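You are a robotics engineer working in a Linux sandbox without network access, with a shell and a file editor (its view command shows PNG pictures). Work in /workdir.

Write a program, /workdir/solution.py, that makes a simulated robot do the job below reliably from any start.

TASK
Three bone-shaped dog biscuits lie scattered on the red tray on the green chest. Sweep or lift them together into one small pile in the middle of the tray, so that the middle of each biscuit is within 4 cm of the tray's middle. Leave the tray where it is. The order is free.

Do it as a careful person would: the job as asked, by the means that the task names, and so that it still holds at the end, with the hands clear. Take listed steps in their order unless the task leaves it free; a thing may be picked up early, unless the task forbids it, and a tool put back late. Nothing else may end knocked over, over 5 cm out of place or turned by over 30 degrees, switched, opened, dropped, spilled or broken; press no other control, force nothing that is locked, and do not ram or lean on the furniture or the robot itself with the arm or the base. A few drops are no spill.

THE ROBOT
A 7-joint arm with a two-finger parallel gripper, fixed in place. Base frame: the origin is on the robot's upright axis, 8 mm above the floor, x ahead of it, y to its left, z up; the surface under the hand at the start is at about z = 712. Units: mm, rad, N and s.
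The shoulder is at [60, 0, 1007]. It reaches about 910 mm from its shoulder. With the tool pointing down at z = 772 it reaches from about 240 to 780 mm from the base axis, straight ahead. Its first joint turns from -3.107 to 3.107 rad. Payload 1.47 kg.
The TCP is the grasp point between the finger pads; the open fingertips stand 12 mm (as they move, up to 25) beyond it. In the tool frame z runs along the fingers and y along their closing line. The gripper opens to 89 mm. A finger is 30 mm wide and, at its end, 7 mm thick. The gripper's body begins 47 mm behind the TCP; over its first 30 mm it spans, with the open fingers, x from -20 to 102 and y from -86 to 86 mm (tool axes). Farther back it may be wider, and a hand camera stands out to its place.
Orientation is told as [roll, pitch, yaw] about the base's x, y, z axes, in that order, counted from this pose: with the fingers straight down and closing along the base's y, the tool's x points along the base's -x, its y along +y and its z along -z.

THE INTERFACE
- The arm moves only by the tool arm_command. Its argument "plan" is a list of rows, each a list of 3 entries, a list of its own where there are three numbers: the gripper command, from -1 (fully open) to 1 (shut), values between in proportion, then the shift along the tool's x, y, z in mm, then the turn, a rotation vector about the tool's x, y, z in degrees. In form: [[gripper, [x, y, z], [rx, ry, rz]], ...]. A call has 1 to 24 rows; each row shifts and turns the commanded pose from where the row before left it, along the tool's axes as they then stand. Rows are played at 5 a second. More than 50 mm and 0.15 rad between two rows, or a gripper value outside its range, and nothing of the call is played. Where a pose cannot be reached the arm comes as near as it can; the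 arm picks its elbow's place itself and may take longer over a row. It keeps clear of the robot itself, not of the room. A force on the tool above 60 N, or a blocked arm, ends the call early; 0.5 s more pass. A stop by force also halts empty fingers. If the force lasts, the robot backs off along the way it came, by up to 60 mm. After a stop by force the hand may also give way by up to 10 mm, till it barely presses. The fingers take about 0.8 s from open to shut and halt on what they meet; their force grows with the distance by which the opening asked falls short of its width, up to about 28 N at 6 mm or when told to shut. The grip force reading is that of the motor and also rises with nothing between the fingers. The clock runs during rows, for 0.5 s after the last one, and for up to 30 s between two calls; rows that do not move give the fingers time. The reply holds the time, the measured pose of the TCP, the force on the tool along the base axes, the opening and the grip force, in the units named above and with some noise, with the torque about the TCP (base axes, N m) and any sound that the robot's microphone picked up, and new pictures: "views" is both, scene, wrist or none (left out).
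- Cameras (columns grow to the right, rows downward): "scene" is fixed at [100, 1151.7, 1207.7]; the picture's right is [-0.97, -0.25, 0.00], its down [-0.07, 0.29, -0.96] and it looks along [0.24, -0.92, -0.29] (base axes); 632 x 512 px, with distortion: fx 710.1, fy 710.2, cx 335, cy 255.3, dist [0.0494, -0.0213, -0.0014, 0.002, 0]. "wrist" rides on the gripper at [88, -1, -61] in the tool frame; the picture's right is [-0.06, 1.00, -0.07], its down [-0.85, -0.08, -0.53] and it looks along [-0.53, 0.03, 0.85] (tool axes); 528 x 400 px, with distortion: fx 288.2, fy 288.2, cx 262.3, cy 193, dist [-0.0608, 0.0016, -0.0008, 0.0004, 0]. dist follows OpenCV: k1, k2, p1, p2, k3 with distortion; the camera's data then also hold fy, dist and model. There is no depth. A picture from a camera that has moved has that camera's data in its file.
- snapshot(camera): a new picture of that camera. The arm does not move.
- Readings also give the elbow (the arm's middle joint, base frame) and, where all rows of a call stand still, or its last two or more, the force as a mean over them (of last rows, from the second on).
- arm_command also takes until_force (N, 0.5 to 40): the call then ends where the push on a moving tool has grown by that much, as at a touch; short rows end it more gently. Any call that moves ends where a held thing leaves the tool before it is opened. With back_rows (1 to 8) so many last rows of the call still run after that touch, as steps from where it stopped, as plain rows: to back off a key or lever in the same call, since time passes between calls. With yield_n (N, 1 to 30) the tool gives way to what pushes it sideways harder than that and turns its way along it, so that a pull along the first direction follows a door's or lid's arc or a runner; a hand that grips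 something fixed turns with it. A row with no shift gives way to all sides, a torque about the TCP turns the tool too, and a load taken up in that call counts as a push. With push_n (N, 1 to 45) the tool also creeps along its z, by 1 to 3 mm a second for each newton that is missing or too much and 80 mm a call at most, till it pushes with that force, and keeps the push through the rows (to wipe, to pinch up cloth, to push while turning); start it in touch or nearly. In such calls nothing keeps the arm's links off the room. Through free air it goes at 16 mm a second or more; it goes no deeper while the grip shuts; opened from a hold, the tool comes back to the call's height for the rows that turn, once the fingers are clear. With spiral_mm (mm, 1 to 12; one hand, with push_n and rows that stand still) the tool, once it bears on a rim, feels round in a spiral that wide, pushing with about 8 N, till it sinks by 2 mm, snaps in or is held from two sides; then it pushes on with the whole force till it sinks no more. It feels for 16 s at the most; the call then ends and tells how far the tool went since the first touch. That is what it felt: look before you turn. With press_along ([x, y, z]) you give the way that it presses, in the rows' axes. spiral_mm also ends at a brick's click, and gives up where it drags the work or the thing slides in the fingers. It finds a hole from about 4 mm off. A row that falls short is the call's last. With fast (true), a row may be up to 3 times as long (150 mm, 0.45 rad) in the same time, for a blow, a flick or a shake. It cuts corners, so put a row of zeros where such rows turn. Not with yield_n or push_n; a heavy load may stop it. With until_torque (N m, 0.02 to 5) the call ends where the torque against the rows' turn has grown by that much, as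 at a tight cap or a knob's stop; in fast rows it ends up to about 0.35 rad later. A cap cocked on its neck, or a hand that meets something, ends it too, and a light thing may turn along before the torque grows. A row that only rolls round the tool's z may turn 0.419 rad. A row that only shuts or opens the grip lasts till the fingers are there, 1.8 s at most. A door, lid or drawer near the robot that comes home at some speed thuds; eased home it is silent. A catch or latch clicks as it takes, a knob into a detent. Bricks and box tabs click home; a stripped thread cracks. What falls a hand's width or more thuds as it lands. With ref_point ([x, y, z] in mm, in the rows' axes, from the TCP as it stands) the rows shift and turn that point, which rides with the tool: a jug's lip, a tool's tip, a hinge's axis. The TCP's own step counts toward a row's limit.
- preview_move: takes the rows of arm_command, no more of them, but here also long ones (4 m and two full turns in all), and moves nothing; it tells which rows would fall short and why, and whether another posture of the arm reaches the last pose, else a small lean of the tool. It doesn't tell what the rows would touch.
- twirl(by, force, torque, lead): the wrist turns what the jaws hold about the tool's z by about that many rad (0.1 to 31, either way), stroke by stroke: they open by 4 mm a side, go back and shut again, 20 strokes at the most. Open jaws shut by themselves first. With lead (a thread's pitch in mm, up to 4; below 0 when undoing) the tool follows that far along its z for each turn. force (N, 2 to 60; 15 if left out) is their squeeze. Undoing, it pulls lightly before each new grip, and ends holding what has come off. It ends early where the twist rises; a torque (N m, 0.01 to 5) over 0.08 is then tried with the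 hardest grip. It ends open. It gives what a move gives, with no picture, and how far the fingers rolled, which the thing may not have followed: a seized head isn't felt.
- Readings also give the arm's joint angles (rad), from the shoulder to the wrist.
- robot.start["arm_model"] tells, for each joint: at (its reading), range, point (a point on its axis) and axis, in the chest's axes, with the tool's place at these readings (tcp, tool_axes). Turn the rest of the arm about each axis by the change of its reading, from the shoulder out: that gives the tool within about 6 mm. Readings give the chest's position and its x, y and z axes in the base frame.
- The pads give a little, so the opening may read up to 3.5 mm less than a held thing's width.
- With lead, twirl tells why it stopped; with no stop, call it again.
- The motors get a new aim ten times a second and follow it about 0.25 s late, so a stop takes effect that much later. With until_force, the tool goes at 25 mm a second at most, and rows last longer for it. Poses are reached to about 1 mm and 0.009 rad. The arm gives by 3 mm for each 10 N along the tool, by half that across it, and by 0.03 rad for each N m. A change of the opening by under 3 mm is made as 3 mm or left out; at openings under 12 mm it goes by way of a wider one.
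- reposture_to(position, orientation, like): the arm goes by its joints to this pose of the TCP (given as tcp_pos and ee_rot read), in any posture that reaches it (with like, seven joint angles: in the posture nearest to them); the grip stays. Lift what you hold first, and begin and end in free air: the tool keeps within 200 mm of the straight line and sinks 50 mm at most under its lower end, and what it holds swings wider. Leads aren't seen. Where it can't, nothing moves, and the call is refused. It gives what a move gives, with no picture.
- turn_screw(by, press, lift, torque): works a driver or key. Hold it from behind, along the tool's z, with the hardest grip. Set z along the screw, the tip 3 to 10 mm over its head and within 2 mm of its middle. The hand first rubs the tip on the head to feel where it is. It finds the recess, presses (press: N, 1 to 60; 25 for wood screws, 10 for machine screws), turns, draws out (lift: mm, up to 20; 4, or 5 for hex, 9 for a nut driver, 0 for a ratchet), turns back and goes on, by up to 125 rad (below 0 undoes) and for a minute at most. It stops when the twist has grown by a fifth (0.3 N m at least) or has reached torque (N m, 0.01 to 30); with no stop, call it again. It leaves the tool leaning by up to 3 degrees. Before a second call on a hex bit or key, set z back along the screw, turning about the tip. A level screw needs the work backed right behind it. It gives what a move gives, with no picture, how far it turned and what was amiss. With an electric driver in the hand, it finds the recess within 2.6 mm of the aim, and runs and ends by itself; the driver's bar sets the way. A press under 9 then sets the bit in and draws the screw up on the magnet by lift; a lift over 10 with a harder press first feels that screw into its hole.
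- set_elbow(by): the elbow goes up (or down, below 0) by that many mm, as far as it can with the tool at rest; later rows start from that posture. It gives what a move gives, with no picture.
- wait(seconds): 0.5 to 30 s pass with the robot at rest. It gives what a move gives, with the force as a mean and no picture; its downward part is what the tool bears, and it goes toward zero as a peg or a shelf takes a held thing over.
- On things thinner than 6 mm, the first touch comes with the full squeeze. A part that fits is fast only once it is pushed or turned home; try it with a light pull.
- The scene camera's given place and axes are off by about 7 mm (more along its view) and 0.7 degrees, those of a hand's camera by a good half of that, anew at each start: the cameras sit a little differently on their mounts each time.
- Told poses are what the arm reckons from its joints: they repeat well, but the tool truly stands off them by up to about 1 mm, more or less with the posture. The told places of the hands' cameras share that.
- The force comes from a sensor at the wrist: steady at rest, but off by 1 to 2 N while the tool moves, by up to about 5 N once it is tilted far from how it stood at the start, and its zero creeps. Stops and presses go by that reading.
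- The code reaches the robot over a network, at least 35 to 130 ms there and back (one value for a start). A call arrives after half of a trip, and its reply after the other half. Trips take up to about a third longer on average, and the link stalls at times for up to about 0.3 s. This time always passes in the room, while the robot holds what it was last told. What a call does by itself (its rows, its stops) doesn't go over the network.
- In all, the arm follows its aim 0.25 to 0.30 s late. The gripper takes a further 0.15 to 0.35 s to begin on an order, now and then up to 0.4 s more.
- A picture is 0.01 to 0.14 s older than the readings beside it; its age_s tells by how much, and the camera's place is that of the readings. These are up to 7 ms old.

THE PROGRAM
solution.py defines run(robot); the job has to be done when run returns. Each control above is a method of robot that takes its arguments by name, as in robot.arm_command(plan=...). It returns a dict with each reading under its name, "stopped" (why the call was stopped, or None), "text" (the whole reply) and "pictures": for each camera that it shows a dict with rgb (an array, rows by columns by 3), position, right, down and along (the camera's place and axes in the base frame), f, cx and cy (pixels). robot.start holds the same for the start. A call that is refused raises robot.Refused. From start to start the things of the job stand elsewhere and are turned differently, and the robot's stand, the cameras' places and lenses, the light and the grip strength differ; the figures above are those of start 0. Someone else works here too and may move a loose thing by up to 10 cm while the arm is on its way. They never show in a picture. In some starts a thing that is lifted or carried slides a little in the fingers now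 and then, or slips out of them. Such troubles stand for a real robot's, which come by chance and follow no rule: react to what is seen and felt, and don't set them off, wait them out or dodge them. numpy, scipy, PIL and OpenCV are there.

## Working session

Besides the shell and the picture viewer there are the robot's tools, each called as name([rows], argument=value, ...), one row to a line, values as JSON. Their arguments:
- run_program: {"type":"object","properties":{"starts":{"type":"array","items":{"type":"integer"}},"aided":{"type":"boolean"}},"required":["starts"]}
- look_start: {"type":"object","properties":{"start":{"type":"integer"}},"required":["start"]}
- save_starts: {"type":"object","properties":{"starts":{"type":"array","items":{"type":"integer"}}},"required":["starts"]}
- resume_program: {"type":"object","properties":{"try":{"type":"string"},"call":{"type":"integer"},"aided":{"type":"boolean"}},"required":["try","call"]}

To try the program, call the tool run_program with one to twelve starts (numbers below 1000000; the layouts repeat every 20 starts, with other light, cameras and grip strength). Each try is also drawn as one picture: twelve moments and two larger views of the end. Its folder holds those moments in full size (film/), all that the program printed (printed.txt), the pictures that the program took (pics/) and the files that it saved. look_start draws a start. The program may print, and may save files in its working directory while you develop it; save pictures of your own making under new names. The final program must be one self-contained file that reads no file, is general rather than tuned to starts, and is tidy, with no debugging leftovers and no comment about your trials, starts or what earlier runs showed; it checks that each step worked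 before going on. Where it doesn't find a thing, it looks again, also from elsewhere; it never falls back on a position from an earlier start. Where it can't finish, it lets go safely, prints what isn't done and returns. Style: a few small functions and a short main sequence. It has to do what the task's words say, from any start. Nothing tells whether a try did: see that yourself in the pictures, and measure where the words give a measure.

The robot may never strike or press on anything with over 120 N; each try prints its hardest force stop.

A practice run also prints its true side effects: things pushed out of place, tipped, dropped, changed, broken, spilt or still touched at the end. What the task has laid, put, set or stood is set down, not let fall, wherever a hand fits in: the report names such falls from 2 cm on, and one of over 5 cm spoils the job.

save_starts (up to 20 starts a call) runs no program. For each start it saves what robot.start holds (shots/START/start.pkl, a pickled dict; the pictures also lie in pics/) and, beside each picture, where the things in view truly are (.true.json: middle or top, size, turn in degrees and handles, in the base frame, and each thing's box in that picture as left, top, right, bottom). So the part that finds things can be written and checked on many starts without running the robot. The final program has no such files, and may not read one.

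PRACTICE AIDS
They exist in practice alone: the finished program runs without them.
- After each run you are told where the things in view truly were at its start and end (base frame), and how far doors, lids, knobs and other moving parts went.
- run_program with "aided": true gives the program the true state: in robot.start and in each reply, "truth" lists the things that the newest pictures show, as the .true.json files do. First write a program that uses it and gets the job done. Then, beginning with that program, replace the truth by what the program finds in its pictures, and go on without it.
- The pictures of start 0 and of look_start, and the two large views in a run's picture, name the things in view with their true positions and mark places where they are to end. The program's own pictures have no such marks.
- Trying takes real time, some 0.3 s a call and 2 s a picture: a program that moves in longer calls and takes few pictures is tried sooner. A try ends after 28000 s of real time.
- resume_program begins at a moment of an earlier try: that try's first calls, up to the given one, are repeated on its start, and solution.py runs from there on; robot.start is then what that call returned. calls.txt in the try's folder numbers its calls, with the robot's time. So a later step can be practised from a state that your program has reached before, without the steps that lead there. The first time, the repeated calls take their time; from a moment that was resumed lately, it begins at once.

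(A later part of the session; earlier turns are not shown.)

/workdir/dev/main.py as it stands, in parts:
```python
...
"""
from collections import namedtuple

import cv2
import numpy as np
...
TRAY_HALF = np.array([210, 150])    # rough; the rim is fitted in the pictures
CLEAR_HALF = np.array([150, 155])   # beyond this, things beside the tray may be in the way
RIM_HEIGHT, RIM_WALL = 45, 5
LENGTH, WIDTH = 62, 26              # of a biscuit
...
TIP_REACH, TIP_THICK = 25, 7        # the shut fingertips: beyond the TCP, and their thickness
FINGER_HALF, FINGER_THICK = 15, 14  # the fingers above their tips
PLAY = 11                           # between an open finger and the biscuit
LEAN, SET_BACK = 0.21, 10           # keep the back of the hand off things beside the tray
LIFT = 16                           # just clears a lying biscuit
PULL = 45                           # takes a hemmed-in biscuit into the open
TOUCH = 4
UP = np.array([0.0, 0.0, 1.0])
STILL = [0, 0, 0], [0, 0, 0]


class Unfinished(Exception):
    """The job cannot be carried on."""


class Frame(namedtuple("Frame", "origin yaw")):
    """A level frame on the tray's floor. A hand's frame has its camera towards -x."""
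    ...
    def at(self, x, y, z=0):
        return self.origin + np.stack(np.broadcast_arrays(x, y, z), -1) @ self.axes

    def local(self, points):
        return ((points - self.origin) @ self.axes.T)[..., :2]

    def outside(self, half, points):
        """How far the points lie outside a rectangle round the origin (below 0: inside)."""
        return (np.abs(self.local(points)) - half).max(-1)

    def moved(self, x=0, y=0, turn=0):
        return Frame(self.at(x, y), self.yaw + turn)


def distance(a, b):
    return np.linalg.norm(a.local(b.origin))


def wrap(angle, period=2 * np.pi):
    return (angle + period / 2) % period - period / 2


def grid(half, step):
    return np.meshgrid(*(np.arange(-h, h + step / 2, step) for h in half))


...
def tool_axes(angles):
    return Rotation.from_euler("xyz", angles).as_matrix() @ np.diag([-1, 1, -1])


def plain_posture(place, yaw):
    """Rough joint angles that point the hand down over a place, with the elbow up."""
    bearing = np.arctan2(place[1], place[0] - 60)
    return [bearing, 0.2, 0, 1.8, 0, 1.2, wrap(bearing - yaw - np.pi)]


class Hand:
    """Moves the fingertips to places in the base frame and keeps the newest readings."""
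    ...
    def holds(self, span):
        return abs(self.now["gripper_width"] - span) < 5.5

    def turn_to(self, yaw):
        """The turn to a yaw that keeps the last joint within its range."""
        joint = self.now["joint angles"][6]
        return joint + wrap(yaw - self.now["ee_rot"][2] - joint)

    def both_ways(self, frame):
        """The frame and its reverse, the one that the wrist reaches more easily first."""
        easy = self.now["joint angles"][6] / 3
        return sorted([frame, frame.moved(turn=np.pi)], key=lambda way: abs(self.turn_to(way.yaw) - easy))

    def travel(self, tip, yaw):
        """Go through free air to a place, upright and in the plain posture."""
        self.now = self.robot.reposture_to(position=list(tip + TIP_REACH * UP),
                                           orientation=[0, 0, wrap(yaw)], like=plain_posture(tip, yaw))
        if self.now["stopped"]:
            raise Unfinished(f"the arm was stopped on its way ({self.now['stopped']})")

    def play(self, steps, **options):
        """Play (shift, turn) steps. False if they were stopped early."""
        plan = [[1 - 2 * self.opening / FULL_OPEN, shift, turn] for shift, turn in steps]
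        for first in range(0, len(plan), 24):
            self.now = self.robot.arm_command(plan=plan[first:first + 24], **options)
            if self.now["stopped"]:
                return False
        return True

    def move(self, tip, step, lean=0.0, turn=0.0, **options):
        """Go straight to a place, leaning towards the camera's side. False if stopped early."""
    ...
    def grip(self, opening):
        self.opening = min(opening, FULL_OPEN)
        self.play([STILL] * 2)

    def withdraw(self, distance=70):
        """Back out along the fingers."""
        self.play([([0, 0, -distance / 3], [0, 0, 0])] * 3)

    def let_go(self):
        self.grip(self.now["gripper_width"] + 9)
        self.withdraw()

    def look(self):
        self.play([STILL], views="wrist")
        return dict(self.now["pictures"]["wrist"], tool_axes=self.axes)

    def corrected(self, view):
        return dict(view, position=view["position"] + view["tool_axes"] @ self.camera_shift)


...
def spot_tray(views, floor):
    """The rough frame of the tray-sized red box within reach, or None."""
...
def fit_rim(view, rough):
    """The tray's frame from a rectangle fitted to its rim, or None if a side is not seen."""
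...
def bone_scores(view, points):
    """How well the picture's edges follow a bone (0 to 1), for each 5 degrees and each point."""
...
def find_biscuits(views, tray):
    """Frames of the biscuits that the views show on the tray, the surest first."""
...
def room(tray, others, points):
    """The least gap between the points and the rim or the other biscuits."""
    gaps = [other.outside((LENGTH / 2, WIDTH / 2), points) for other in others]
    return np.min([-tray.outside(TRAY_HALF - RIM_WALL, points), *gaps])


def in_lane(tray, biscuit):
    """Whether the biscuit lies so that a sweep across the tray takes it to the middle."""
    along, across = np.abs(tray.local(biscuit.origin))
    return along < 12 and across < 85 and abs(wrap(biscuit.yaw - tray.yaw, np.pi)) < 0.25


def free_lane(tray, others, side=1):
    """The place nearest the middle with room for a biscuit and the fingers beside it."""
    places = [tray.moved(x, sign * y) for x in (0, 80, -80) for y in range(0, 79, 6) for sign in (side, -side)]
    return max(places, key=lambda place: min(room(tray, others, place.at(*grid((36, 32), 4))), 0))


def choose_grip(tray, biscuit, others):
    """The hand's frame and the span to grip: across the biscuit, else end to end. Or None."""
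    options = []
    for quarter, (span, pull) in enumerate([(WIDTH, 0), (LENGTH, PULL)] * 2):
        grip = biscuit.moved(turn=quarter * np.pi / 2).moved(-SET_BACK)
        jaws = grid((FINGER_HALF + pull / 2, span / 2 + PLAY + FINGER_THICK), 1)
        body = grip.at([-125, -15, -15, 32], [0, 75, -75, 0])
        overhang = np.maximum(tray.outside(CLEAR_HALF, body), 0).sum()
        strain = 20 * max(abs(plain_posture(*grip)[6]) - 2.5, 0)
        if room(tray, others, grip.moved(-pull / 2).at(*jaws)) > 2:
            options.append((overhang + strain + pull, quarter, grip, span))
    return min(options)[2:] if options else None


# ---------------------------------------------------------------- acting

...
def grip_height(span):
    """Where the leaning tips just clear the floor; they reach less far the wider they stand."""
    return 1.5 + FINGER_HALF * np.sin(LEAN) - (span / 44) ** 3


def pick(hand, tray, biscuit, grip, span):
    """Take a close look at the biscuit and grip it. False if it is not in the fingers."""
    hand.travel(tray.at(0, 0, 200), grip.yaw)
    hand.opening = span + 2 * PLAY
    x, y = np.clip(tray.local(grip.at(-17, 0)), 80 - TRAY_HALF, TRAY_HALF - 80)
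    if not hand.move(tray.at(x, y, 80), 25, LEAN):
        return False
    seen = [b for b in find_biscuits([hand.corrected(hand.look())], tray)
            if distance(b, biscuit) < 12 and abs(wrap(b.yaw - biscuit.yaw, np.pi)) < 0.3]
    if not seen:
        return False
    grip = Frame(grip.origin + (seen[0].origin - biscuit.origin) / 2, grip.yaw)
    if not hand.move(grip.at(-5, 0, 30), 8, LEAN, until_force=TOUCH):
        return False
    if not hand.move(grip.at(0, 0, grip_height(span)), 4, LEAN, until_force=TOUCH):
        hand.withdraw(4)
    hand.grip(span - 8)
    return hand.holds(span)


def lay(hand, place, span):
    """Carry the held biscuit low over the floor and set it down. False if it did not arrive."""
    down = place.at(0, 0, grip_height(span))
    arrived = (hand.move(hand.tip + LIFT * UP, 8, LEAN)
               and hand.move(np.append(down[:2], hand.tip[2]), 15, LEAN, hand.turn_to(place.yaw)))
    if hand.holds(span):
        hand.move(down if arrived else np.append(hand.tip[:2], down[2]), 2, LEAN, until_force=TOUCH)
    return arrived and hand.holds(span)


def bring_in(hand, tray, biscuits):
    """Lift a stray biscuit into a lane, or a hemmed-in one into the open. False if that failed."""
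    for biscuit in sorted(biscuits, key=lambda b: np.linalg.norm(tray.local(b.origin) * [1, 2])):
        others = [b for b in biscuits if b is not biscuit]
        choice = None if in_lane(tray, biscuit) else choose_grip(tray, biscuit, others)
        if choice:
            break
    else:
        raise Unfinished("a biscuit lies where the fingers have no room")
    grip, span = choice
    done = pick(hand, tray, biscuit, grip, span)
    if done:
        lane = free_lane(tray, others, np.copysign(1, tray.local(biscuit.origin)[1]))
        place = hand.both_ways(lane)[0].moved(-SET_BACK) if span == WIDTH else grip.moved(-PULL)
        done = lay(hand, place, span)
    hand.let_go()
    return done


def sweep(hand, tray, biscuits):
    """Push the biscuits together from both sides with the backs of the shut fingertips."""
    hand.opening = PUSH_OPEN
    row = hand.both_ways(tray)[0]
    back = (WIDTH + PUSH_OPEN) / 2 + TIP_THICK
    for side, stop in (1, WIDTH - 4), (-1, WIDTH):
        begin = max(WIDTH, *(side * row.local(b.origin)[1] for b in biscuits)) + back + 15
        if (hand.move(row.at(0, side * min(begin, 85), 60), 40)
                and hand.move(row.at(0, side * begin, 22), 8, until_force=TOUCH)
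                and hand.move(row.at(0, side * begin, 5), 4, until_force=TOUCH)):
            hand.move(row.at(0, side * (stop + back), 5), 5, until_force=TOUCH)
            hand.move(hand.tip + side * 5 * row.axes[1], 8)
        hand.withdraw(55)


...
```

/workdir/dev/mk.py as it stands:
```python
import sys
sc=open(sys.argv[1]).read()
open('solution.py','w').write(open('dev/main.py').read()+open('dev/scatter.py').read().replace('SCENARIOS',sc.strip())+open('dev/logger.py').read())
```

```bash
cd /workdir; grep -E "travel|pick/grip|let_go/grip|stopped" runs/010_start17/out.txt | sed -E 's/F \[[^]]*\]//' | cut -c1-170; echo; head -8 runs/010_start14/out.txt | sed -E 's/F \[[^]]*\]//' | cut -c1-170; python dev/trace.py 010
```

```text
measure_tray/travel 2.6 [540.3, 164.9, 1094.7] [-0.002, 0.0, -1.574] w 88.8  [0.3, 0.1, -0.0, 1.5, 0.0, 1.5, -1.2] [140, 28, 1292]  
measure_tray/travel 7.3 [539.7, -85.4, 1094.8] [-0.002, -0.001, 1.567] w 88.8  [0.1, 0.0, -0.3, 1.6, 0.0, 1.5, 1.4] [122, -8, 1298]  
feel_floor/move 18.3 [536.6, 32.6, 748.1] [-0.002, 0.001, 1.571] w 18.4  [0.2, 0.4, -0.1, 2.2, 0.1, 0.5, 1.6] [224, 29, 1254] stopped in row 5: the force on the tool chan
measure_tray/travel 21.3 [534.5, -92.4, 1098.5] [0.0, 0.002, 1.55] w 18.4  [-0.1, 0.0, -0.1, 1.6, 0.0, 1.5, 1.4] [118, -11, 1299]  
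measure_tray/travel 27.0 [539.6, 158.9, 1097.4] [0.002, -0.002, -1.592] w 88.8  [0.3, 0.1, 0.1, 1.5, -0.0, 1.5, -1.2] [138, 24, 1293]  
pick/travel 30.9 [538.0, 33.4, 947.9] [0.003, -0.002, -1.593] w 88.8  [0.1, 0.0, -0.1, 2.0, 0.0, 1.0, -1.5] [127, 5, 1297]  
pick/grip 42.0 [584.9, -72.2, 752.3] [-0.001, -0.211, -1.593] w 26.0  [0.0, 0.5, -0.1, 2.0, -0.3, 0.6, -1.4] [254, -3, 1233]  
lay/move 48.2 [539.1, 48.3, 755.7] [0.0, -0.21, -1.588] w 26.0  [0.2, 0.4, -0.0, 2.2, -0.3, 0.6, -1.1] [226, 31, 1252] stopped in row 8: the force on the tool changed by 
let_go/grip 49.6 [538.1, 48.6, 755.6] [0.0, -0.21, -1.586] w 34.8  [0.2, 0.4, -0.0, 2.2, -0.3, 0.6, -1.1] [225, 31, 1253]  
measure_tray/travel 52.4 [540.4, 158.4, 1098.7] [0.002, 0.004, -1.59] w 35.2  [0.2, 0.1, 0.1, 1.5, -0.0, 1.5, -1.2] [138, 23, 1293]  
measure_tray/travel 58.1 [535.3, -91.7, 1098.8] [0.0, 0.0, 1.551] w 88.8  [0.0, 0.0, -0.2, 1.6, 0.0, 1.5, 1.4] [119, -10, 1299]  
pick/travel 61.8 [537.7, 33.0, 948.6] [0.0, 0.0, 1.553] w 88.8  [0.1, 0.0, -0.1, 2.0, 0.0, 1.1, 1.7] [126, 6, 1297]  
pick/grip 73.1 [479.4, 141.0, 751.9] [0.002, -0.206, 1.55] w 26.0  [0.2, 0.3, 0.1, 2.4, 0.4, 0.4, 1.5] [196, 28, 1270]  
lay/move 79.0 [490.1, 19.6, 755.8] [-0.002, -0.208, 1.55] w 26.0  [-0.0, 0.3, 0.0, 2.4, 0.4, 0.5, 1.2] [194, -3, 1273] stopped in row 8: the force on the tool changed by 
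let_go/grip 80.5 [489.2, 20.1, 755.9] [-0.002, -0.208, 1.55] w 34.8  [-0.0, 0.3, 0.0, 2.4, 0.4, 0.5, 1.2] [193, -3, 1273]  
measure_tray/travel 84.2 [535.8, -91.6, 1097.7] [-0.003, -0.002, 1.55] w 35.2  [-0.1, 0.0, -0.1, 1.6, 0.0, 1.5, 1.4] [119, -11, 1299]  
measure_tray/travel 89.6 [540.3, 159.3, 1098.0] [0.002, 0.0, -1.59] w 88.8  [0.3, 0.1, 0.1, 1.5, -0.0, 1.5, -1.2] [139, 25, 1293]  
pick/travel 95.3 [538.1, 32.9, 947.4] [0.004, 0.002, 1.551] w 88.8  [0.2, 0.1, -0.1, 2.0, 0.0, 1.1, 1.7] [128, 7, 1297]  
pick/grip 106.4 [609.4, 128.5, 751.7] [0.002, -0.213, 1.553] w 26.0  [0.2, 0.6, -0.0, 1.9, 0.4, 0.7, 1.5] [266, 39, 1218]  
let_go/grip 113.5 [586.5, 17.0, 752.0] [0.001, -0.206, 1.545] w 35.2  [0.0, 0.5, -0.1, 2.0, 0.4, 0.7, 1.3] [253, 3, 1234]  
measure_tray/travel 117.1 [535.8, -91.7, 1098.3] [-0.002, 0.0, 1.55] w 35.2  [-0.1, 0.0, -0.1, 1.6, 0.0, 1.5, 1.4] [119, -11, 1299]  
measure_tray/travel 123.4 [540.9, 158.0, 1097.7] [-0.002, -0.002, -1.595] w 88.4  [0.3, 0.1, 0.0, 1.5, -0.0, 1.5, -1.2] [139, 25, 1293]  
measure_tray/travel 149.8 [540.6, 158.3, 1097.3] [0.0, 0.0, -1.592] w 4.0  [0.2, 0.1, 0.1, 1.5, -0.0, 1.5, -1.2] [139, 24, 1293]  
measure_tray/travel 155.8 [536.0, -91.7, 1098.3] [0.0, -0.002, 1.551] w 88.4  [0.0, 0.0, -0.2, 1.6, 0.0, 1.5, 1.4] [120, -10, 1298]  

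measure_tray/travel 2.8 [480.2, 325.0, 1094.7] [0.0, 0.0, -1.571] w 88.8  [0.6, 0.2, 0.0, 1.4, -0.0, 1.5, -0.9] [146, 66, 1284]  
measure_tray/look 3.6 [480.2, 324.7, 1094.9] [0.0, 0.002, -1.569] w 88.8  [0.6, 0.2, 0.0, 1.4, -0.0, 1.5, -0.9] [146, 66, 1284]  
measure_tray/travel 7.4 [479.4, 74.9, 1095.2] [-0.004, -0.001, 1.569] w 88.8  [0.2, -0.2, -0.0, 1.9, 0.0, 1.4, 1.8] [60, -1, 1305]  
measure_tray/look 8.2 [479.5, 75.2, 1095.2] [-0.002, -0.001, 1.571] w 88.8  [0.2, -0.2, -0.0, 1.9, -0.0, 1.5, 1.7] [61, 0, 1305]  
measure_tray/travel 9.4 [523.2, 77.4, 1125.0] [-0.002, -0.002, 1.608] w 88.8  [0.2, -0.0, -0.0, 1.6, 0.0, 1.6, 1.7] [109, 8, 1301]  
measure_tray/look 10.2 [522.9, 77.7, 1125.0] [-0.003, -0.002, 1.608] w 88.8  [0.2, -0.0, -0.0, 1.6, 0.0, 1.5, 1.7] [108, 8, 1301]  
measure_tray/travel 14.1 [513.3, 328.6, 1124.3] [0.0, -0.005, -1.536] w 88.8  [0.6, 0.4, 0.1, 1.1, -0.0, 1.7, -1.0] [184, 85, 1264]  
measure_tray/look 14.8 [513.3, 328.3, 1124.4] [0.0, -0.004, -1.536] w 88.8  [0.6, 0.4, 0.1, 1.1, -0.0, 1.7, -1.0] [184, 85, 1264]  
runs/010_start4
   3.7  [(-121, -49, 0), (109, -70, 0), (120, 60, 0)] tray [0, 0]
   22.9 feel_floor [(-121, -49, 0), (109, -70, 0), (120, 60, 0)] tray [0, 0]
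   51.9 pick+lay [(0, -1, 0), (109, -70, 0), (120, 60, 0)] tray [0, 0]
   81.0 pick+lay [(-4, 47, 0), (0, -1, 0), (109, -70, 0)] tray [0, 0]
   111.8 pick+lay [(-4, -50, 0), (-4, 47, 0), (0, -1, 0)] tray [0, 0]
   141.2 sweep [(-5, 25, 0), (-4, -26, 0), (0, 0, 0)] tray [0, 0]
runs/010_start8
   2.7  [(-121, -49, 0), (110, -70, 0), (120, 59, 0)] tray [0, 0]
   21.0 feel_floor [(-121, -49, 0), (110, -70, 0), (120, 59, 0)] tray [0, 0]
   50.7 pick+lay [(-2, 0, -1), (110, -70, 0), (120, 59, 0)] tray [0, 0]
   80.2 pick+lay [(-2, 0, -1), (0, 49, 0), (110, -70, 0)] tray [0, 0]
   112.2 pick+lay [(-2, -47, -1), (-2, 0, -1), (0, 49, 0)] tray [0, 0]
   141.7 sweep [(-2, 1, -1), (-1, -23, -1), (0, 26, -1)] tray [0, 0]
runs/010_start14
   3.6  [(-120, -50, 0), (110, -69, 0), (119, 61, 0)] tray [0, 0]
   30.5 feel_floor [(-120, -51, 0), (111, -70, 0), (120, 60, 0)] tray [0, 0]
   62.0 pick+lay [(1, -1, 0), (111, -70, 0), (120, 60, 0)] tray [0, 0]
   91.7 pick+lay [(0, 47, 0), (1, -1, 0), (111, -70, 0)] tray [0, 0]
   121.8 pick+lay [(-2, -50, 0), (0, 47, 0), (1, -1, 0)] tray [0, 0]
   150.5 sweep [(-1, -30, 0), (0, 24, 0), (1, -3, 0)] tray [0, 0]
runs/010_start17
   3.5  [(-120, -50, 0), (110, -69, 0), (120, 61, 0)] tray [0, 0]
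   23.1 feel_floor [(-120, -50, 0), (110, -70, 0), (120, 60, 0)] tray [0, 0]
   54.2 pick+lay [(0, 0, 0), (110, -70, 0), (120, 60, 0)] tray [0, 0]
   85.8 pick+lay [(-1, 49, 0), (0, 0, 0), (110, -70, 0)] tray [0, 0]
   118.7 pick+lay [(-2, -49, 0), (-1, 49, 0), (1, 0, 0)] tray [0, 0]
   151.8 sweep [(-2, -28, 0), (-1, 24, 0), (1, -2, 0)] tray [0, 0]
```

```bash
cd /workdir; cat > dev/scatter.py <<'E'


# ---- development: scatter the biscuits first.  (index, x, y, yaw, [push dx, dy])
_SC = SCENARIOS
def _setup(p):
    tr = [t for t in p._r.start['truth'] if t['name'] == 'red lid'][0]
    T = Frame(np.array(tr['top']), np.radians(tr['yaw']))
    key = (int(tr['top'][0]), int(tr['top'][1]))
    lay_no = {(489,46):0,(577,246):1,(515,18):2,(560,70):3,(550,141):4,(457,127):5,(527,48):6,(514,131):7,(466,135):8,(482,96):9,(462,75):10,(617,94):11}[key]
    h = Hand(p)
    nominal = [(120, 60, 0), (-120, -50, np.pi), (110, -70, 0)]
    for i, x, y, yaw, *pushes in _SC[lay_no]:
        nx, ny, a = nominal[i]
        g = Frame(T.at(nx, ny), T.yaw + a)
        h.opening = 48
        h.travel(T.at(0, 0, 200), g.yaw); h.move(g.at(-20, 0, 70), 30, 0.21); h.move(g.at(0, 0, 5), 10, 0.21); h.grip(18)
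        h.move(g.at(0, 0, 25), 10, 0.21)
        q = Frame(T.at(x, y), g.yaw + np.radians(yaw))
        h.move(T.at(x / 2, y / 2, 25), 20, 0.21, h.turn_to(q.yaw)); h.move(q.at(0, 0, 25), 10, 0.21)
        h.move(q.at(0, 0, 5), 4, 0.21, until_force=4); h.let_go()
        for dx, dy, reach in pushes:      # push with the back of the leaning hand; reach = biscuit's half size that way
            d = np.hypot(dx, dy); f = Frame(T.at(x, y), T.yaw + np.arctan2(dy, dx))
            h.opening = 12
            h.travel(T.at(0, 0, 150), f.yaw); h.move(f.at(-reach - 25, 0, 50), 30, 0.3); h.move(f.at(-reach - 25, 0, 6.5), 8, 0.3)
            h.move(f.at(-reach - 15 + d, 0, 6.5), 4, 0.3, until_force=3); h.move(f.at(-reach - 25 + d, 0, 6.5), 10, 0.3); h.withdraw()
            x, y = x + dx, y + dy
    h.opening = 89
    h.travel(T.at(0, 80, 300), T.yaw)
    h.play([STILL], views='both'); p.start = h.now
    print('SETUP DONE', file=p.f)
E
cat > dev/sc1.txt <<'E'
{0:[(0,60,70,50),(1,-140,20,-70),(2,130,-40,90)],
 2:[(0,110,-22,0,(0,-22,13))],
 5:[(0,120,110,0,(0,22,13)),(1,-160,-50,0,(-14,0,31))],
 6:[(0,30,20,35),(1,-45,-10,-80)],
 8:[(2,110,-108,0,(0,-24,13))],
 9:[(1,-145,-100,0,(0,-30,13),(-24,0,31))],
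 10:[(0,140,103,0),(1,-100,-103,0)],
 11:[(1,-60,-100,0,(0,-30,13)),(2,60,-95,-60)]}
E
python dev/mk.py dev/sc1.txt
```

```text
(no output)
```

run_program(starts=[0,2,5,6,8,9,10,11], aided=true)

```text
start 0: the program ran to its end; ended at 237 s after 120 calls; force stops 0; side effects: none; picture: runs/011_start0/film.png
truly, at the start (base frame, mm): dog biscuit middle [426.0, 164.0, 723.0], turned 92.0 degrees; red lid top [489.0, 46.0, 717.0], turned 92.0 degrees; dog biscuit middle [542.0, -72.0, 723.0], turned 92.0 degrees; dog biscuit middle [556.0, 158.0, 723.0], turned 92.0 degrees; polish brush middle [353.0, 457.0, 728.0], turned 108.0 degrees; shoe polisher power switch middle [554.0, 495.0, 867.0], turned to -7.0 degrees (shut -7.0, open 7.0); shoe polisher brush middle [579.0, 371.0, 812.0], turned to 0.0 degrees (shut 0.0, open 360.0); shoe polisher middle [574.0, 496.0, 787.0], turned -88.0 degrees; red box lid middle [489.0, 46.0, 737.0], turned 92.0 degrees; polish tin lid middle [399.0, 646.0, 728.0], turned 40.0 degrees; brown polish tin middle [399.0, 646.0, 722.0], turned 40.0 degrees
truly, at the end (base frame, mm): dog biscuit middle [463.0, 43.0, 723.0], turned 91.0 degrees; red lid top [489.0, 46.0, 717.0], turned 92.0 degrees; dog biscuit middle [489.0, 47.0, 723.0], turned 91.0 degrees; dog biscuit middle [515.0, 50.0, 723.0], turned 91.0 degrees; red box lid middle [489.0, 46.0, 737.0], turned 92.0 degrees
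truly, parts that move: shoe polisher power switch turns from -7 (shut) to 7 (open) degrees: -7 at the start, -7 to -7 on the way, -7 at the end; shoe polisher brush turns from 0 (shut) to 360 (open) degrees: 0 at the start, 0 to 0 on the way, 0 at the end; shoe chest top drawer slides from 0 (shut) to 320 (open) mm: 0 at the start, 0 to 0 on the way, 0 at the end
Done: the biscuits lie [28, 26, 5] mm from the tray's middle.

start 2: the program ran to its end; ended at 208 s after 105 calls; force stops 0; side effects: none; picture: runs/011_start2/film.png
truly, at the start (base frame, mm): dog biscuit middle [499.0, 152.0, 734.0], turned 70.0 degrees; red lid top [515.0, 18.0, 728.0], turned 70.0 degrees; dog biscuit middle [521.0, -112.0, 734.0], turned 70.0 degrees; dog biscuit middle [618.0, 98.0, 734.0], turned 70.0 degrees; red box lid middle [515.0, 18.0, 748.0], turned 70.0 degrees; shoe polisher brush middle [645.0, 288.0, 823.0], turned to 0.0 degrees (shut 0.0, open 360.0)
truly, at the end (base frame, mm): dog biscuit middle [516.0, 17.0, 734.0], turned 70.0 degrees; red lid top [515.0, 18.0, 728.0], turned 70.0 degrees; dog biscuit middle [540.0, 7.0, 734.0], turned 70.0 degrees; dog biscuit middle [492.0, 27.0, 734.0], turned 70.0 degrees; red box lid middle [515.0, 18.0, 748.0], turned 70.0 degrees
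truly, parts that move: shoe polisher brush turns from 0 (shut) to 360 (open) degrees: 0 at the start, 0 to 0 on the way, 0 at the end; shoe chest top drawer slides from 0 (shut) to 320 (open) mm: 0 at the start, 0 to 0 on the way, 0 at the end; shoe polisher power switch turns from -7 (shut) to 7 (open) degrees: -7 at the start, -7 to -7 on the way, -7 at the end
Done: the biscuits lie [4, 26, 26] mm from the tray's middle.

start 5: the program ran to its end; ended at 237 s after 121 calls; force stops 0; side effects: none; picture: runs/011_start5/film.png
truly, at the start (base frame, mm): dog biscuit middle [394.0, 246.0, 735.0], turned 91.0 degrees; red lid top [457.0, 127.0, 729.0], turned 91.0 degrees; dog biscuit middle [509.0, 8.0, 735.0], turned 91.0 degrees; dog biscuit middle [524.0, 239.0, 735.0], turned 91.0 degrees; red box lid middle [457.0, 127.0, 749.0], turned 91.0 degrees
truly, at the end (base frame, mm): dog biscuit middle [432.0, 125.0, 735.0], turned 91.0 degrees; red lid top [456.0, 126.0, 729.0], turned 91.0 degrees; dog biscuit middle [485.0, 126.0, 735.0], turned 91.0 degrees; dog biscuit middle [458.0, 125.0, 735.0], turned 91.0 degrees; red box lid middle [456.0, 126.0, 749.0], turned 91.0 degrees
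truly, parts that move: shoe polisher brush turns from 0 (shut) to 360 (open) degrees: -0 at the start, -0.6 to -0 on the way, -0.6 at the end; shoe chest top drawer slides from 0 (shut) to 320 (open) mm: 0 at the start, 0 to 0 on the way, 0 at the end; shoe polisher power switch turns from -7 (shut) to 7 (open) degrees: -7 at the start, -7 to -7 on the way, -7 at the end
Done: the biscuits lie [26, 29, 4] mm from the tray's middle.

start 6: the program ran to its end; ended at 189 s after 95 calls; force stops 0; side effects: none; picture: runs/011_start6/film.png
truly, at the start (base frame, mm): dog biscuit middle [491.0, 177.0, 721.0], turned 79.0 degrees; red lid top [527.0, 48.0, 715.0], turned 79.0 degrees; dog biscuit middle [553.0, -80.0, 721.0], turned 79.0 degrees; dog biscuit middle [617.0, 142.0, 721.0], turned 79.0 degrees; red box lid middle [527.0, 48.0, 735.0], turned 79.0 degrees
truly, at the end (base frame, mm): dog biscuit middle [526.0, 49.0, 721.0], turned 79.0 degrees; red lid top [527.0, 48.0, 715.0], turned 79.0 degrees; dog biscuit middle [552.0, 43.0, 721.0], turned 79.0 degrees; dog biscuit middle [501.0, 54.0, 721.0], turned 79.0 degrees; red box lid middle [527.0, 48.0, 735.0], turned 79.0 degrees
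truly, parts that move: shoe polisher brush turns from 0 (shut) to 360 (open) degrees: 0 at the start, 0 to 0 on the way, 0 at the end; shoe chest top drawer slides from 0 (shut) to 320 (open) mm: 0 at the start, 0 to 0 on the way, 0 at the end
Done: the biscuits lie [1, 28, 25] mm from the tray's middle.

start 8: the program ran to its end; ended at 221 s after 105 calls; force stops 0; side effects: none; picture: runs/011_start8/film.png
truly, at the start (base frame, mm): dog biscuit middle [385.0, 242.0, 733.0], turned 101.0 degrees; red lid top [466.0, 135.0, 727.0], turned 101.0 degrees; dog biscuit middle [537.0, 26.0, 733.0], turned 101.0 degrees; dog biscuit middle [514.0, 256.0, 733.0], turned 101.0 degrees; polish brush middle [295.0, 558.0, 738.0], turned 146.0 degrees; shoe polisher brush middle [504.0, 479.0, 822.0], turned to 0.0 degrees (shut 0.0, open 360.0); shoe polisher power switch middle [470.0, 601.0, 878.0], turned to -7.0 degrees (shut -7.0, open 7.0); polish tin lid middle [336.0, 669.0, 739.0], turned 91.0 degrees; brown polish tin middle [336.0, 669.0, 732.0], turned 91.0 degrees; shoe polisher middle [490.0, 604.0, 797.0], turned -84.0 degrees; red box lid middle [466.0, 135.0, 747.0], turned 101.0 degrees
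truly, at the end (base frame, mm): dog biscuit middle [440.0, 130.0, 733.0], turned 100.0 degrees; red lid top [466.0, 135.0, 727.0], turned 101.0 degrees; dog biscuit middle [466.0, 131.0, 733.0], turned 100.0 degrees; dog biscuit middle [490.0, 138.0, 733.0], turned 100.0 degrees; red box lid middle [466.0, 135.0, 747.0], turned 101.0 degrees
truly, parts that move: shoe polisher brush turns from 0 (shut) to 360 (open) degrees: 0 at the start, 0 to 0 on the way, 0 at the end; shoe polisher power switch turns from -7 (shut) to 7 (open) degrees: -7 at the start, -7 to -7 on the way, -7 at the end; shoe chest top drawer slides from 0 (shut) to 320 (open) mm: 0 at the start, 0 to 0 on the way, 0 at the end
Done: the biscuits lie [27, 24, 7] mm from the tray's middle.

start 9: the program ran to its end; ended at 234 s after 112 calls; force stops 0; side effects: none; picture: runs/011_start9/film.png
truly, at the start (base frame, mm): dog biscuit middle [429.0, 219.0, 728.0], turned 87.0 degrees; red lid top [482.0, 96.0, 722.0], turned 87.0 degrees; dog biscuit middle [525.0, -27.0, 728.0], turned 87.0 degrees; dog biscuit middle [559.0, 202.0, 728.0], turned 87.0 degrees; shoe polisher brush middle [604.0, 344.0, 817.0], turned to -0.0 degrees (shut 0.0, open 360.0); shoe polisher middle [612.0, 469.0, 792.0], turned -93.0 degrees; polish brush middle [426.0, 542.0, 733.0], turned 129.0 degrees; red box lid middle [482.0, 96.0, 742.0], turned 87.0 degrees; polish tin lid middle [462.0, 633.0, 733.0], turned 89.0 degrees; brown polish tin middle [462.0, 633.0, 727.0], turned 89.0 degrees
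truly, at the end (base frame, mm): dog biscuit middle [472.0, 85.0, 728.0], turned 84.0 degrees; red lid top [474.0, 87.0, 722.0], turned 84.0 degrees; dog biscuit middle [445.0, 90.0, 728.0], turned 84.0 degrees; dog biscuit middle [498.0, 82.0, 728.0], turned 84.0 degrees; shoe polisher brush middle [604.0, 344.0, 817.0], turned to 0.3 degrees (shut 0.0, open 360.0); red box lid middle [474.0, 87.0, 742.0], turned 84.0 degrees; shoe polisher middle [612.0, 469.0, 792.0], turned -93.0 degrees
truly, parts that move: shoe polisher brush turns from 0 (shut) to 360 (open) degrees: -0 at the start, -0 to 0.3 on the way, 0.3 at the end; shoe polisher power switch turns from -7 (shut) to 7 (open) degrees: -7 at the start, -7 to -7 on the way, -7 at the end; shoe chest top drawer slides from 0 (shut) to 320 (open) mm: 0 at the start, 0 to 0 on the way, 0 at the end
Done: the biscuits lie [2, 30, 25] mm from the tray's middle.

start 10: the program ran to its end; ended at 194 s after 95 calls; force stops 0; side effects: none; picture: runs/011_start10/film.png
truly, at the start (base frame, mm): dog biscuit middle [415.0, 201.0, 729.0], turned 84.0 degrees; red lid top [462.0, 75.0, 723.0], turned 84.0 degrees; dog biscuit middle [499.0, -49.0, 729.0], turned 84.0 degrees; dog biscuit middle [543.0, 177.0, 729.0], turned 84.0 degrees; red box lid middle [462.0, 75.0, 743.0], turned 84.0 degrees; shoe polisher brush middle [608.0, 316.0, 818.0], turned to -0.0 degrees (shut 0.0, open 360.0); shoe polisher middle [621.0, 440.0, 793.0], turned -96.0 degrees
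truly, at the end (base frame, mm): dog biscuit middle [437.0, 75.0, 729.0], turned 84.0 degrees; red lid top [462.0, 75.0, 723.0], turned 84.0 degrees; dog biscuit middle [489.0, 73.0, 729.0], turned 84.0 degrees; dog biscuit middle [463.0, 72.0, 729.0], turned 84.0 degrees; red box lid middle [462.0, 75.0, 743.0], turned 84.0 degrees
truly, parts that move: shoe polisher brush turns from 0 (shut) to 360 (open) degrees: -0 at the start, -0 to -0 on the way, 0 at the end; shoe chest top drawer slides from 0 (shut) to 320 (open) mm: 0 at the start, 0 to 0 on the way, 0 at the end; shoe polisher power switch turns from -7 (shut) to 7 (open) degrees: -7 at the start, -7 to -7 on the way, -7 at the end
Done: the biscuits lie [26, 27, 5] mm from the tray's middle.

start 11: the program ran to its end; ended at 150 s after 72 calls; force stops 0; side effects: none; picture: runs/011_start11/film.png
truly, at the start (base frame, mm): dog biscuit middle [559.0, 215.0, 727.0], turned 89.0 degrees; red lid top [617.0, 94.0, 721.0], turned 89.0 degrees; dog biscuit middle [665.0, -27.0, 727.0], turned 89.0 degrees; dog biscuit middle [688.0, 203.0, 727.0], turned 89.0 degrees; red box lid middle [617.0, 94.0, 741.0], turned 89.0 degrees
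truly, at the end (base frame, mm): dog biscuit middle [617.0, 92.0, 727.0], turned 89.0 degrees; red lid top [617.0, 94.0, 721.0], turned 89.0 degrees; dog biscuit middle [746.0, 32.0, 727.0], turned 90.0 degrees; dog biscuit middle [666.0, 88.0, 727.0], turned 88.0 degrees; shoe polisher brush middle [654.0, 349.0, 816.0], turned to -0.0 degrees (shut 0.0, open 360.0); red box lid middle [617.0, 94.0, 741.0], turned 89.0 degrees; shoe polisher middle [656.0, 474.0, 791.0], turned -91.0 degrees
truly, parts that move: shoe polisher brush turns from 0 (shut) to 360 (open) degrees: -0 at the start, -0 to -0 on the way, -0 at the end; shoe chest top drawer slides from 0 (shut) to 320 (open) mm: 0 at the start, 0 to 0 on the way, 0 at the end; shoe polisher power switch turns from -7 (shut) to 7 (open) degrees: -7 at the start, -7 to -7 on the way, -7 at the end
The biscuits are not known to be piled up: a biscuit lies where the fingers have no room.
```

```bash
cd /workdir; python dev/trace.py 011; grep -H stopped runs/011*/out.txt | grep -v -E "feel_floor|lay/move" | sed -E 's/F \[[^]]*\]//' | cut -c10-230 | head -20
```

```text
runs/011_start0
   67.5  [(-140, 21, -70), (60, 70, 50), (130, -41, -90)] tray [0, 0]
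   87.5 feel_floor [(-140, 21, -70), (60, 69, 50), (130, -41, -90)] tray [0, 0]
   117.2 pick+lay [(2, 0, -1), (60, 69, 50), (130, -41, -90)] tray [0, 0]
   144.8 pick+lay [(2, 0, -1), (60, 69, 50), (82, -40, 89)] tray [0, 0]
   175.3 pick+lay [(2, -48, -1), (2, 0, -1), (60, 69, 50)] tray [0, 0]
   203.4 pick+lay [(-1, 48, -1), (2, -48, -1), (2, 0, -1)] tray [0, 0]
   232.0 sweep [(-2, 26, -1), (1, 0, -1), (3, -26, -1)] tray [0, 0]
runs/011_start2
   41.2  [(-120, -50, 0), (110, -69, 0), (111, -43, 0)] tray [0, 0]
   58.9 feel_floor [(-120, -50, 0), (110, -69, 0), (111, -43, 0)] tray [0, 0]
   91.5 pick+lay [(-120, -50, 0), (108, 4, 0), (111, -70, 0)] tray [0, 0]
   119.0 pick+lay [(-120, -50, 0), (-1, -1, 0), (111, -70, 0)] tray [0, 0]
   146.9 pick+lay [(-2, -49, 0), (-1, -1, 0), (111, -70, 0)] tray [0, 0]
   175.3 pick+lay [(-2, -49, 0), (-1, -1, 0), (1, 48, 0)] tray [0, 0]
   203.5 sweep [(-2, -27, 0), (-1, -1, 0), (1, 25, 0)] tray [0, 0]
runs/011_start5
   66.0  [(-174, -51, 0), (109, -69, 0), (117, 133, 0)] tray [-1, 0]
   86.5 feel_floor [(-174, -51, 0), (109, -69, 0), (117, 133, 0)] tray [-1, 0]
   114.5 pick+lay [(-174, -51, 0), (-2, 0, 1), (117, 133, 0)] tray [-1, 0]
   144.6 pick+lay [(-2, -47, 0), (-2, 0, 1), (117, 133, 0)] tray [-1, 0]
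   174.1 pick+lay [(-2, -47, 0), (-2, 0, 1), (116, 86, 0)] tray [-1, 1]
   204.0 pick+lay [(-2, -47, 0), (-2, 0, 1), (-2, 50, 0)] tray [-1, 1]
   232.8 sweep [(-2, -1, 0), (-2, 25, 0), (-1, -28, 0)] tray [-1, 1]
runs/011_start6
   43.6  [(-44, -10, -80), (30, 19, 35), (109, -70, 0)] tray [0, 0]
   64.0 feel_floor [(-44, -10, -80), (30, 19, 35), (109, -70, 0)] tray [0, 0]
   94.4 pick+lay [(0, -41, 0), (30, 19, 35), (109, -70, 0)] tray [0, 0]
   125.9 pick+lay [(0, -41, 0), (1, 6, 0), (109, -70, 0)] tray [0, 0]
   155.6 pick+lay [(0, -41, 0), (1, 6, 0), (2, 54, 0)] tray [0, 0]
   184.6 sweep [(0, -25, 0), (1, 1, 0), (1, 27, 0)] tray [0, 0]
runs/011_start8
   44.5  [(-121, -49, 0), (109, -131, 0), (120, 59, 0)] tray [0, 0]
   63.0 feel_floor [(-121, -49, 0), (109, -131, 0), (120, 59, 0)] tray [0, 0]
   95.3 pick+lay [(-4, 0, 0), (109, -131, 0), (120, 59, 0)] tray [0, 0]
   125.2 pick+lay [(-4, 0, 0), (0, 48, -1), (109, -131, 0)] tray [0, 0]
   157.4 pick+lay [(-4, 0, 0), (0, 48, -1), (104, -84, 0)] tray [0, 0]
   187.0 pick+lay [(-4, 0, 0), (-1, -48, 0), (0, 48, -1)] tray [0, 0]
   216.6 sweep [(-4, 1, -1), (-2, -24, -1), (0, 26, -1)] tray [0, 0]
runs/011_start9
   51.6  [(-160, -117, -3), (97, -68, -3), (113, 62, -3)] tray [-9, 8]
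   71.4 feel_floor [(-160, -117, -3), (97, -68, -3), (113, 62, -3)] tray [-9, 8]
   100.9 pick+lay [(-160, -117, -3), (-11, 8, -3), (97, -68, -3)] tray [-9, 8]
   132.3 pick+lay [(-160, -117, -3), (-14, -39, -2), (-11, 8, -3)] tray [-9, 8]
   165.2 pick+lay [(-158, -68, -3), (-14, -39, -2), (-11, 8, -3)] tray [-9, 8]
   198.9 pick+lay [(-14, -39, -2), (-11, 8, -3), (-7, 56, -3)] tray [-9, 8]
   229.5 sweep [(-13, -17, -3), (-12, 9, -3), (-8, 37, -3)] tray [-9, 8]
runs/011_start10
   49.9  [(-101, -103, 0), (110, -70, 0), (139, 103, 0)] tray [0, 0]
   69.9 feel_floor [(-101, -103, 0), (110, -70, 0), (139, 103, 0)] tray [0, 0]
   99.3 pick+lay [(-101, -103, 0), (-3, 0, -1), (139, 103, 0)] tray [0, 0]
   129.0 pick+lay [(-3, 0, -1), (1, -49, 0), (139, 103, 0)] tray [0, 0]
   159.4 pick+lay [(-3, 0, -1), (-2, 48, 0), (1, -49, 0)] tray [0, 0]
   189.4 sweep [(-3, -1, 0), (-3, 25, 0), (1, -27, 0)] tray [0, 0]
runs/011_start11
   59.5  [(-60, -130, 1), (61, -95, -60), (120, 60, 0)] tray [0, 0]
   79.5 feel_floor [(-60, -130, 1), (61, -95, -60), (120, 60, 0)] tray [0, 0]
   108.9 pick+lay [(-60, -130, 1), (-2, 0, 0), (61, -95, -60)] tray [0, 0]
   141.7 pick+lay [(-60, -130, 1), (-5, -49, -1), (-2, 0, 0)] tray [0, 0]
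start11/out.txt:_setup/move 17.6 [716.8, 37.6, 755.2] [0.005, -0.208, -1.59] w 26.4  [0.2, 0.9, -0.1, 1.3, -0.2, 1.0, -1.3] [323, 38, 1141] stopped in row 5: the force on the tool changed by as much as was asked; the comm
start9/out.txt:_setup/move 38.2 [619.8, 6.2, 781.5] [0.05, -0.295, -1.628] w 15.3  [0.0, 0.6, 0.1, 1.9, -0.5, 0.8, -1.1] [260, 8, 1228] stopped in row 3: the force on the tool changed by as much as was asked; the commande
```

```bash
cd /workdir; python - <<'E'
s=open('dev/main.py').read()
def rep(a,b):
    global s
    assert s.count(a)==1,a
    s=s.replace(a,b)
def between(a,b,new):
    global s
    i=s.index(a); j=s.index(b,i); s=s[:i]+new+s[j:]
between('    def travel(self','    def play(self','''    def travel(self, tip, yaw):
        """Go through free air to a place, upright and in the plain posture; nearer if out of reach."""
        for share in (1, 0.95, 0.9, 0.85):
            position = tip * [share, share, 1] + TIP_REACH * UP
            with suppress(self.robot.Refused):
                self.now = self.robot.reposture_to(position=position.tolist(), orientation=[0, 0, wrap(yaw)],
                                                   like=plain_posture(position, yaw))
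                if self.now["stopped"]:
                    break
                return
        raise Unfinished("the hand could not be brought over the tray")

''')
rep("from collections import namedtuple\n","from collections import namedtuple\nfrom contextlib import suppress\n")
rep("PULL = 45 ","PULL = 40 ")
rep('''class Unfinished(Exception):''','''Grip = namedtuple("Grip", "biscuit pose span")


class Unfinished(Exception):''')
rep('''STILL = [0, 0, 0], [0, 0, 0]

''','''STILL = [0, 0, 0], [0, 0, 0]
''')
between('def choose_grip','# ---------------------------------------------------------------- acting','''def choose_grip(tray, biscuit, biscuits):
    """The easiest grip with room for the fingers: across the biscuit, else end to end. Or None."""
    others, options = [b for b in biscuits if b is not biscuit], []
    for quarter, (span, pull) in enumerate([(WIDTH, 0), (LENGTH, PULL)] * 2):
        pose = biscuit.moved(turn=quarter * np.pi / 2).moved(-SET_BACK)
        jaws = grid((FINGER_HALF + pull / 2, span / 2 + PLAY + FINGER_THICK), 1)
        overhang = np.maximum(tray.outside(CLEAR_HALF, pose.at(*HAND_OUTLINE)), 0).sum()
        strain = 20 * max(abs(plain_posture(*pose)[6]) - 2.5, 0)
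        if room(tray, others, pose.moved(-pull / 2).at(*jaws)) > 2:
            options.append((overhang + strain + pull, quarter, Grip(biscuit, pose, span)))
    return min(options)[-1] if options else None


''')
rep("PLAY = 11 ","HAND_OUTLINE = [-125, -15, 32, -15], [0, 75, 0, -75]    # x and y, seen from above\nPLAY = 11 ")
between('def pick(','def lay(','''def pick(hand, tray, grip):
    """Take a close look at the biscuit and grip it. False if it is not in the fingers."""
    biscuit, pose, span = grip
    hand.travel(tray.at(0, 0, 200), pose.yaw)
    hand.opening = span + 2 * PLAY
    x, y = np.clip(tray.local(pose.at(-17, 0)), 80 - TRAY_HALF, TRAY_HALF - 80)
    if not hand.move(tray.at(x, y, 80), 25, LEAN):
        return False
    seen = [b for b in find_biscuits([hand.corrected(hand.look())], tray)
            if distance(b, biscuit) < 12 and abs(wrap(b.yaw - biscuit.yaw, np.pi)) < 0.3]
    if not seen:
        return False
    pose = Frame(pose.origin + (seen[0].origin - biscuit.origin) / 2, pose.yaw)
    if not hand.move(pose.at(-5, 0, 30), 8, LEAN, until_force=TOUCH):
        return False
    if not hand.move(pose.at(0, 0, grip_height(span)), 4, LEAN, until_force=TOUCH):
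        hand.withdraw(4)
    hand.grip(span - 8)
    return hand.holds(span)


''')
between('def bring_in(','def sweep(','''def bring_in(hand, tray, biscuits):
    """Lift a hemmed-in biscuit into the open, else a stray one into a lane. False if that failed."""
    grips = [choose_grip(tray, b, biscuits) for b in biscuits if not in_lane(tray, b)]
    if not any(grips):
        raise Unfinished("a biscuit lies where the fingers have no room")
    grip = min(filter(None, grips), key=lambda g: (-g.span, distance(tray, g.biscuit)))
    side = np.copysign(1, tray.local(grip.biscuit.origin)[1])
    lane = free_lane(tray, [b for b in biscuits if b is not grip.biscuit], side)
    done = pick(hand, tray, grip)
    if done:
        place = hand.both_ways(lane)[0].moved(-SET_BACK) if grip.span == WIDTH else grip.pose.moved(-PULL)
        done = lay(hand, place, grip.span)
    hand.let_go()
    return done


''')
open('dev/main.py','w').write(s)
E
cat > dev/margin.py <<'E'
# vision margins on logged runs: weakest of the three peaks, strongest fourth peak, hover disagreement
import sys,pickle,glob,numpy as np
sys.path.insert(0,'dev'); from main import *
from multiprocessing import Pool
def peaks(views,tray,n=4):
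    points = tray.at(*grid(TRAY_HALF + 20, 1))
    scores = np.max([bone_scores(view, points) for view in views], axis=0)
    best = scores.max(0) * (tray.outside(TRAY_HALF, points) < -RIM_WALL); out=[]
    for _ in range(n):
        r,c=np.unravel_index(best.argmax(), best.shape); f=Frame(points[r,c],tray.yaw+np.radians(5*scores[:,r,c].argmax()))
        out.append((best.max(),f)); best[f.outside((31,13),points)<7]=0
    return out
def one(d):
    cv2.setNumThreads(1)
    L=pickle.load(open(d+'/log.pkl','rb'))
    fl=[l for l in open(d+'/out.txt') if l.startswith('feel_floor') and 'stopped' in l][0]
    t0=float(fl.split()[1]); floor=float(fl.split(']')[0].split(',')[-1])-25
    L=[(t,dict(r['pictures']['wrist'],ax=tool_axes(r['ee_rot']),tcp=np.array(r['tcp_pos']))) for t,r in L[1:] if r['t']>t0]
    i=0; S=[];H=[];D=[];G=[]
    while i<len(L):
        t,v=L[i]
        if 'measure' in t:
            V=[v,L[i+1][1]]; i+=2
            R=[fit_rim(v,spot_tray([v],floor)) for v in V]
            if not all(R): G.append(99); continue
            m=(R[0].origin+R[1].origin)/2; tray=Frame(m,R[0].yaw); shift=(m-R[1].origin)@V[1]['ax']; G.append(distance(*R))
            P=peaks([dict(v,position=v['position']+v['ax']@shift) for v in V],tray); S.append((P[2][0],P[3][0]))
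        else:
            i+=1
            if 'pick' not in t: continue
            b=min((f for s,f in P[:3]),key=lambda f:np.linalg.norm(f.local(v['tcp'])))
            Q=peaks([dict(v,position=v['position']+v['ax']@shift)],tray,3); s,f=min(Q,key=lambda q:distance(q[1],b)); H.append(s); D.append(np.abs(b.local(f.origin)))
    S=np.array(S)
    return '%s apart %.2f row %.2f false %.2f | hover %.2f off %s | rims %.0f'%(d[5:],S[:-1,0].min(),S[-1,0],S[:,1].max(),min(H),np.round(np.max(D,0),1),max(G))
if __name__=='__main__':
    with Pool(4) as p:
        for o in p.imap(one,sorted(sum((glob.glob(f'runs/{a}_start*') for a in sys.argv[1:]),[]))): print(o)
E
nproc; time python dev/margin.py 007 010
```

```text
2
007_start100 apart 0.94 row 0.74 false 0.42 | hover 0.92 off [9. 3.] | rims 9
007_start101 apart 0.92 row 0.78 false 0.39 | hover 0.94 off [11.  2.] | rims 8
007_start102 apart 0.94 row 0.74 false 0.42 | hover 0.93 off [8. 4.] | rims 13
007_start103 apart 0.95 row 0.75 false 0.44 | hover 0.94 off [3. 4.] | rims 8
007_start104 apart 0.90 row 0.70 false 0.43 | hover 0.89 off [2. 1.] | rims 3
007_start105 apart 0.94 row 0.79 false 0.44 | hover 0.81 off [2. 1.] | rims 5
007_start106 apart 0.90 row 0.70 false 0.44 | hover 0.90 off [11.  3.] | rims 22
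007_start107 apart 0.93 row 0.73 false 0.45 | hover 0.94 off [4. 1.] | rims 11
007_start108 apart 0.92 row 0.76 false 0.39 | hover 0.95 off [5. 2.] | rims 5
007_start109 apart 0.95 row 0.75 false 0.44 | hover 0.94 off [7. 3.] | rims 6
007_start110 apart 0.95 row 0.75 false 0.45 | hover 0.95 off [11.  3.] | rims 25
007_start111 apart 0.94 row 0.78 false 0.43 | hover 0.93 off [5. 4.] | rims 9
010_start14 apart 0.93 row 0.73 false 0.45 | hover 0.86 off [1. 2.] | rims 8
010_start17 apart 0.91 row 0.70 false 0.45 | hover 0.93 off [8. 1.] | rims 6
010_start4 apart 0.94 row 0.76 false 0.47 | hover 0.95 off [6. 3.] | rims 14
010_start8 apart 0.87 row 0.68 false 0.39 | hover 0.82 off [8. 2.] | rims 13
real	0m48.350s
user	1m29.197s
sys	0m5.217s
```

```bash
cd /workdir; cat > dev/errs.py <<'E'
import sys,pickle,glob,numpy as np
sys.path.insert(0,'dev'); from main import *
from margin import peaks
from multiprocessing import Pool
def one(d):
    cv2.setNumThreads(1)
    n=int(d.split('start')[1])%20
    T0=pickle.load(open(glob.glob(f'runs/00[34]_start{n}')[0]+'/log.pkl','rb'))[1][1]['truth']
    TB=[np.array(t['centre']) for t in T0 if t['name']=='dog biscuit']
    L=pickle.load(open(d+'/log.pkl','rb'))
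    fl=[l for l in open(d+'/out.txt') if l.startswith('feel_floor') and 'stopped' in l][0]
    t0=float(fl.split()[1]); floor=float(fl.split(']')[0].split(',')[-1])-25
    L=[(t,dict(r['pictures']['wrist'],ax=tool_axes(r['ee_rot']),tcp=np.array(r['tcp_pos']),yaw=r['ee_rot'][2])) for t,r in L[1:] if r['t']>t0]
    i=0; E=[]
    while i<len(L)-2:
        t,v=L[i]
        if 'measure' in t:
            V=[v,L[i+1][1]]; i+=2
            R=[fit_rim(v,spot_tray([v],floor)) for v in V]
            m=(R[0].origin+R[1].origin)/2; tray=Frame(m,R[0].yaw); shift=(m-R[1].origin)@V[1]['ax']
            P=peaks([dict(v,position=v['position']+v['ax']@shift) for v in V],tray)
        else:
            i+=1
            tb=min(TB,key=lambda p:np.linalg.norm(p-v['tcp'])); F=Frame(tb,v['yaw'])
            near=lambda Q:F.local(min((f for s,f in Q),key=lambda f:distance(F,f)).origin)
            E.append([*near(P),*near(peaks([dict(v,position=v['position']+v['ax']@shift)],tray,3)),*near(peaks([v],tray,3))])
    return d[5:],np.array(E),shift
if __name__=='__main__':
    np.set_printoptions(precision=1,suppress=True,linewidth=200); A=[]
    with Pool(2) as p:
        for d,E,s in p.imap(one,sorted(sum((glob.glob(f'runs/{a}_start*') for a in sys.argv[1:]),[]))):
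            print(d,E.mean(0),s[:2]); A.append(E)
    A=np.vstack(A); print('rms',np.sqrt((A**2).mean(0)),'max',np.abs(A).max(0)); M=(A[:,:2]+A[:,2:4])/2; print('mean of both',np.sqrt((M**2).mean(0)),np.abs(M).max(0))
E
python dev/errs.py 007 010
```

```text
007_start100 [-3.9 -0.6  4.1  1.1 -0.2 -0.9] [-3.5  2.2]
007_start101 [-3.8  0.4  7.2 -1.3  3.5 -4.3] [-2.9  2.8]
007_start102 [-1.9  0.6  5.4 -1.7  1.7 -6.7] [-3.4  5.2]
007_start103 [ 0.  -1.6  1.4  1.7  1.7 -2.3] [0.1 3.5]
007_start104 [-1.7  0.1  0.3 -0.2  0.6  1.5] [ 0.3 -1.5]
007_start105 [ 1.8 -0.5  3.1 -0.9  5.7 -1.6] [2.1 0.8]
007_start106 [-4.6 -0.4  5.4  1.3 -5.3 -4.4] [-9.4  5.6]
007_start107 [-0.2  0.3  2.5  0.3  6.2  4.6] [ 2.9 -4.3]
007_start108 [ 0.8 -0.5  4.1 -0.9  1.1 -0.9] [-2.7 -0.1]
007_start109 [-2.5  0.7  3.9 -1.9  1.2 -0.9] [-2.5 -1.3]
007_start110 [ 3.4 -0.8 -5.9  1.6  7.1 -3.4] [11.5  4.3]
007_start111 [-0.6 -0.   3.4 -2.7  6.8  0.6] [ 2.8 -3.5]
010_start14 [ 2.  -0.2  1.6 -0.2  5.6 -2.2] [3.2 2.2]
010_start17 [-3.1 -0.7  4.5 -1.1  1.5 -0.1] [-2.7 -1. ]
010_start4 [-0.6  0.7  5.1 -0.9  1.8  5.1] [-3.  -6.2]
010_start8 [-4.5  0.   2.8  1.4  3.8 -5. ] [0.5 6.3]
rms [2.8 1.4 4.3 1.6 4.2 3.5] max [5.3 3.4 8.5 3.3 7.8 7.5]
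mean of both [1.7 1.1] [3.9 2.9]
```

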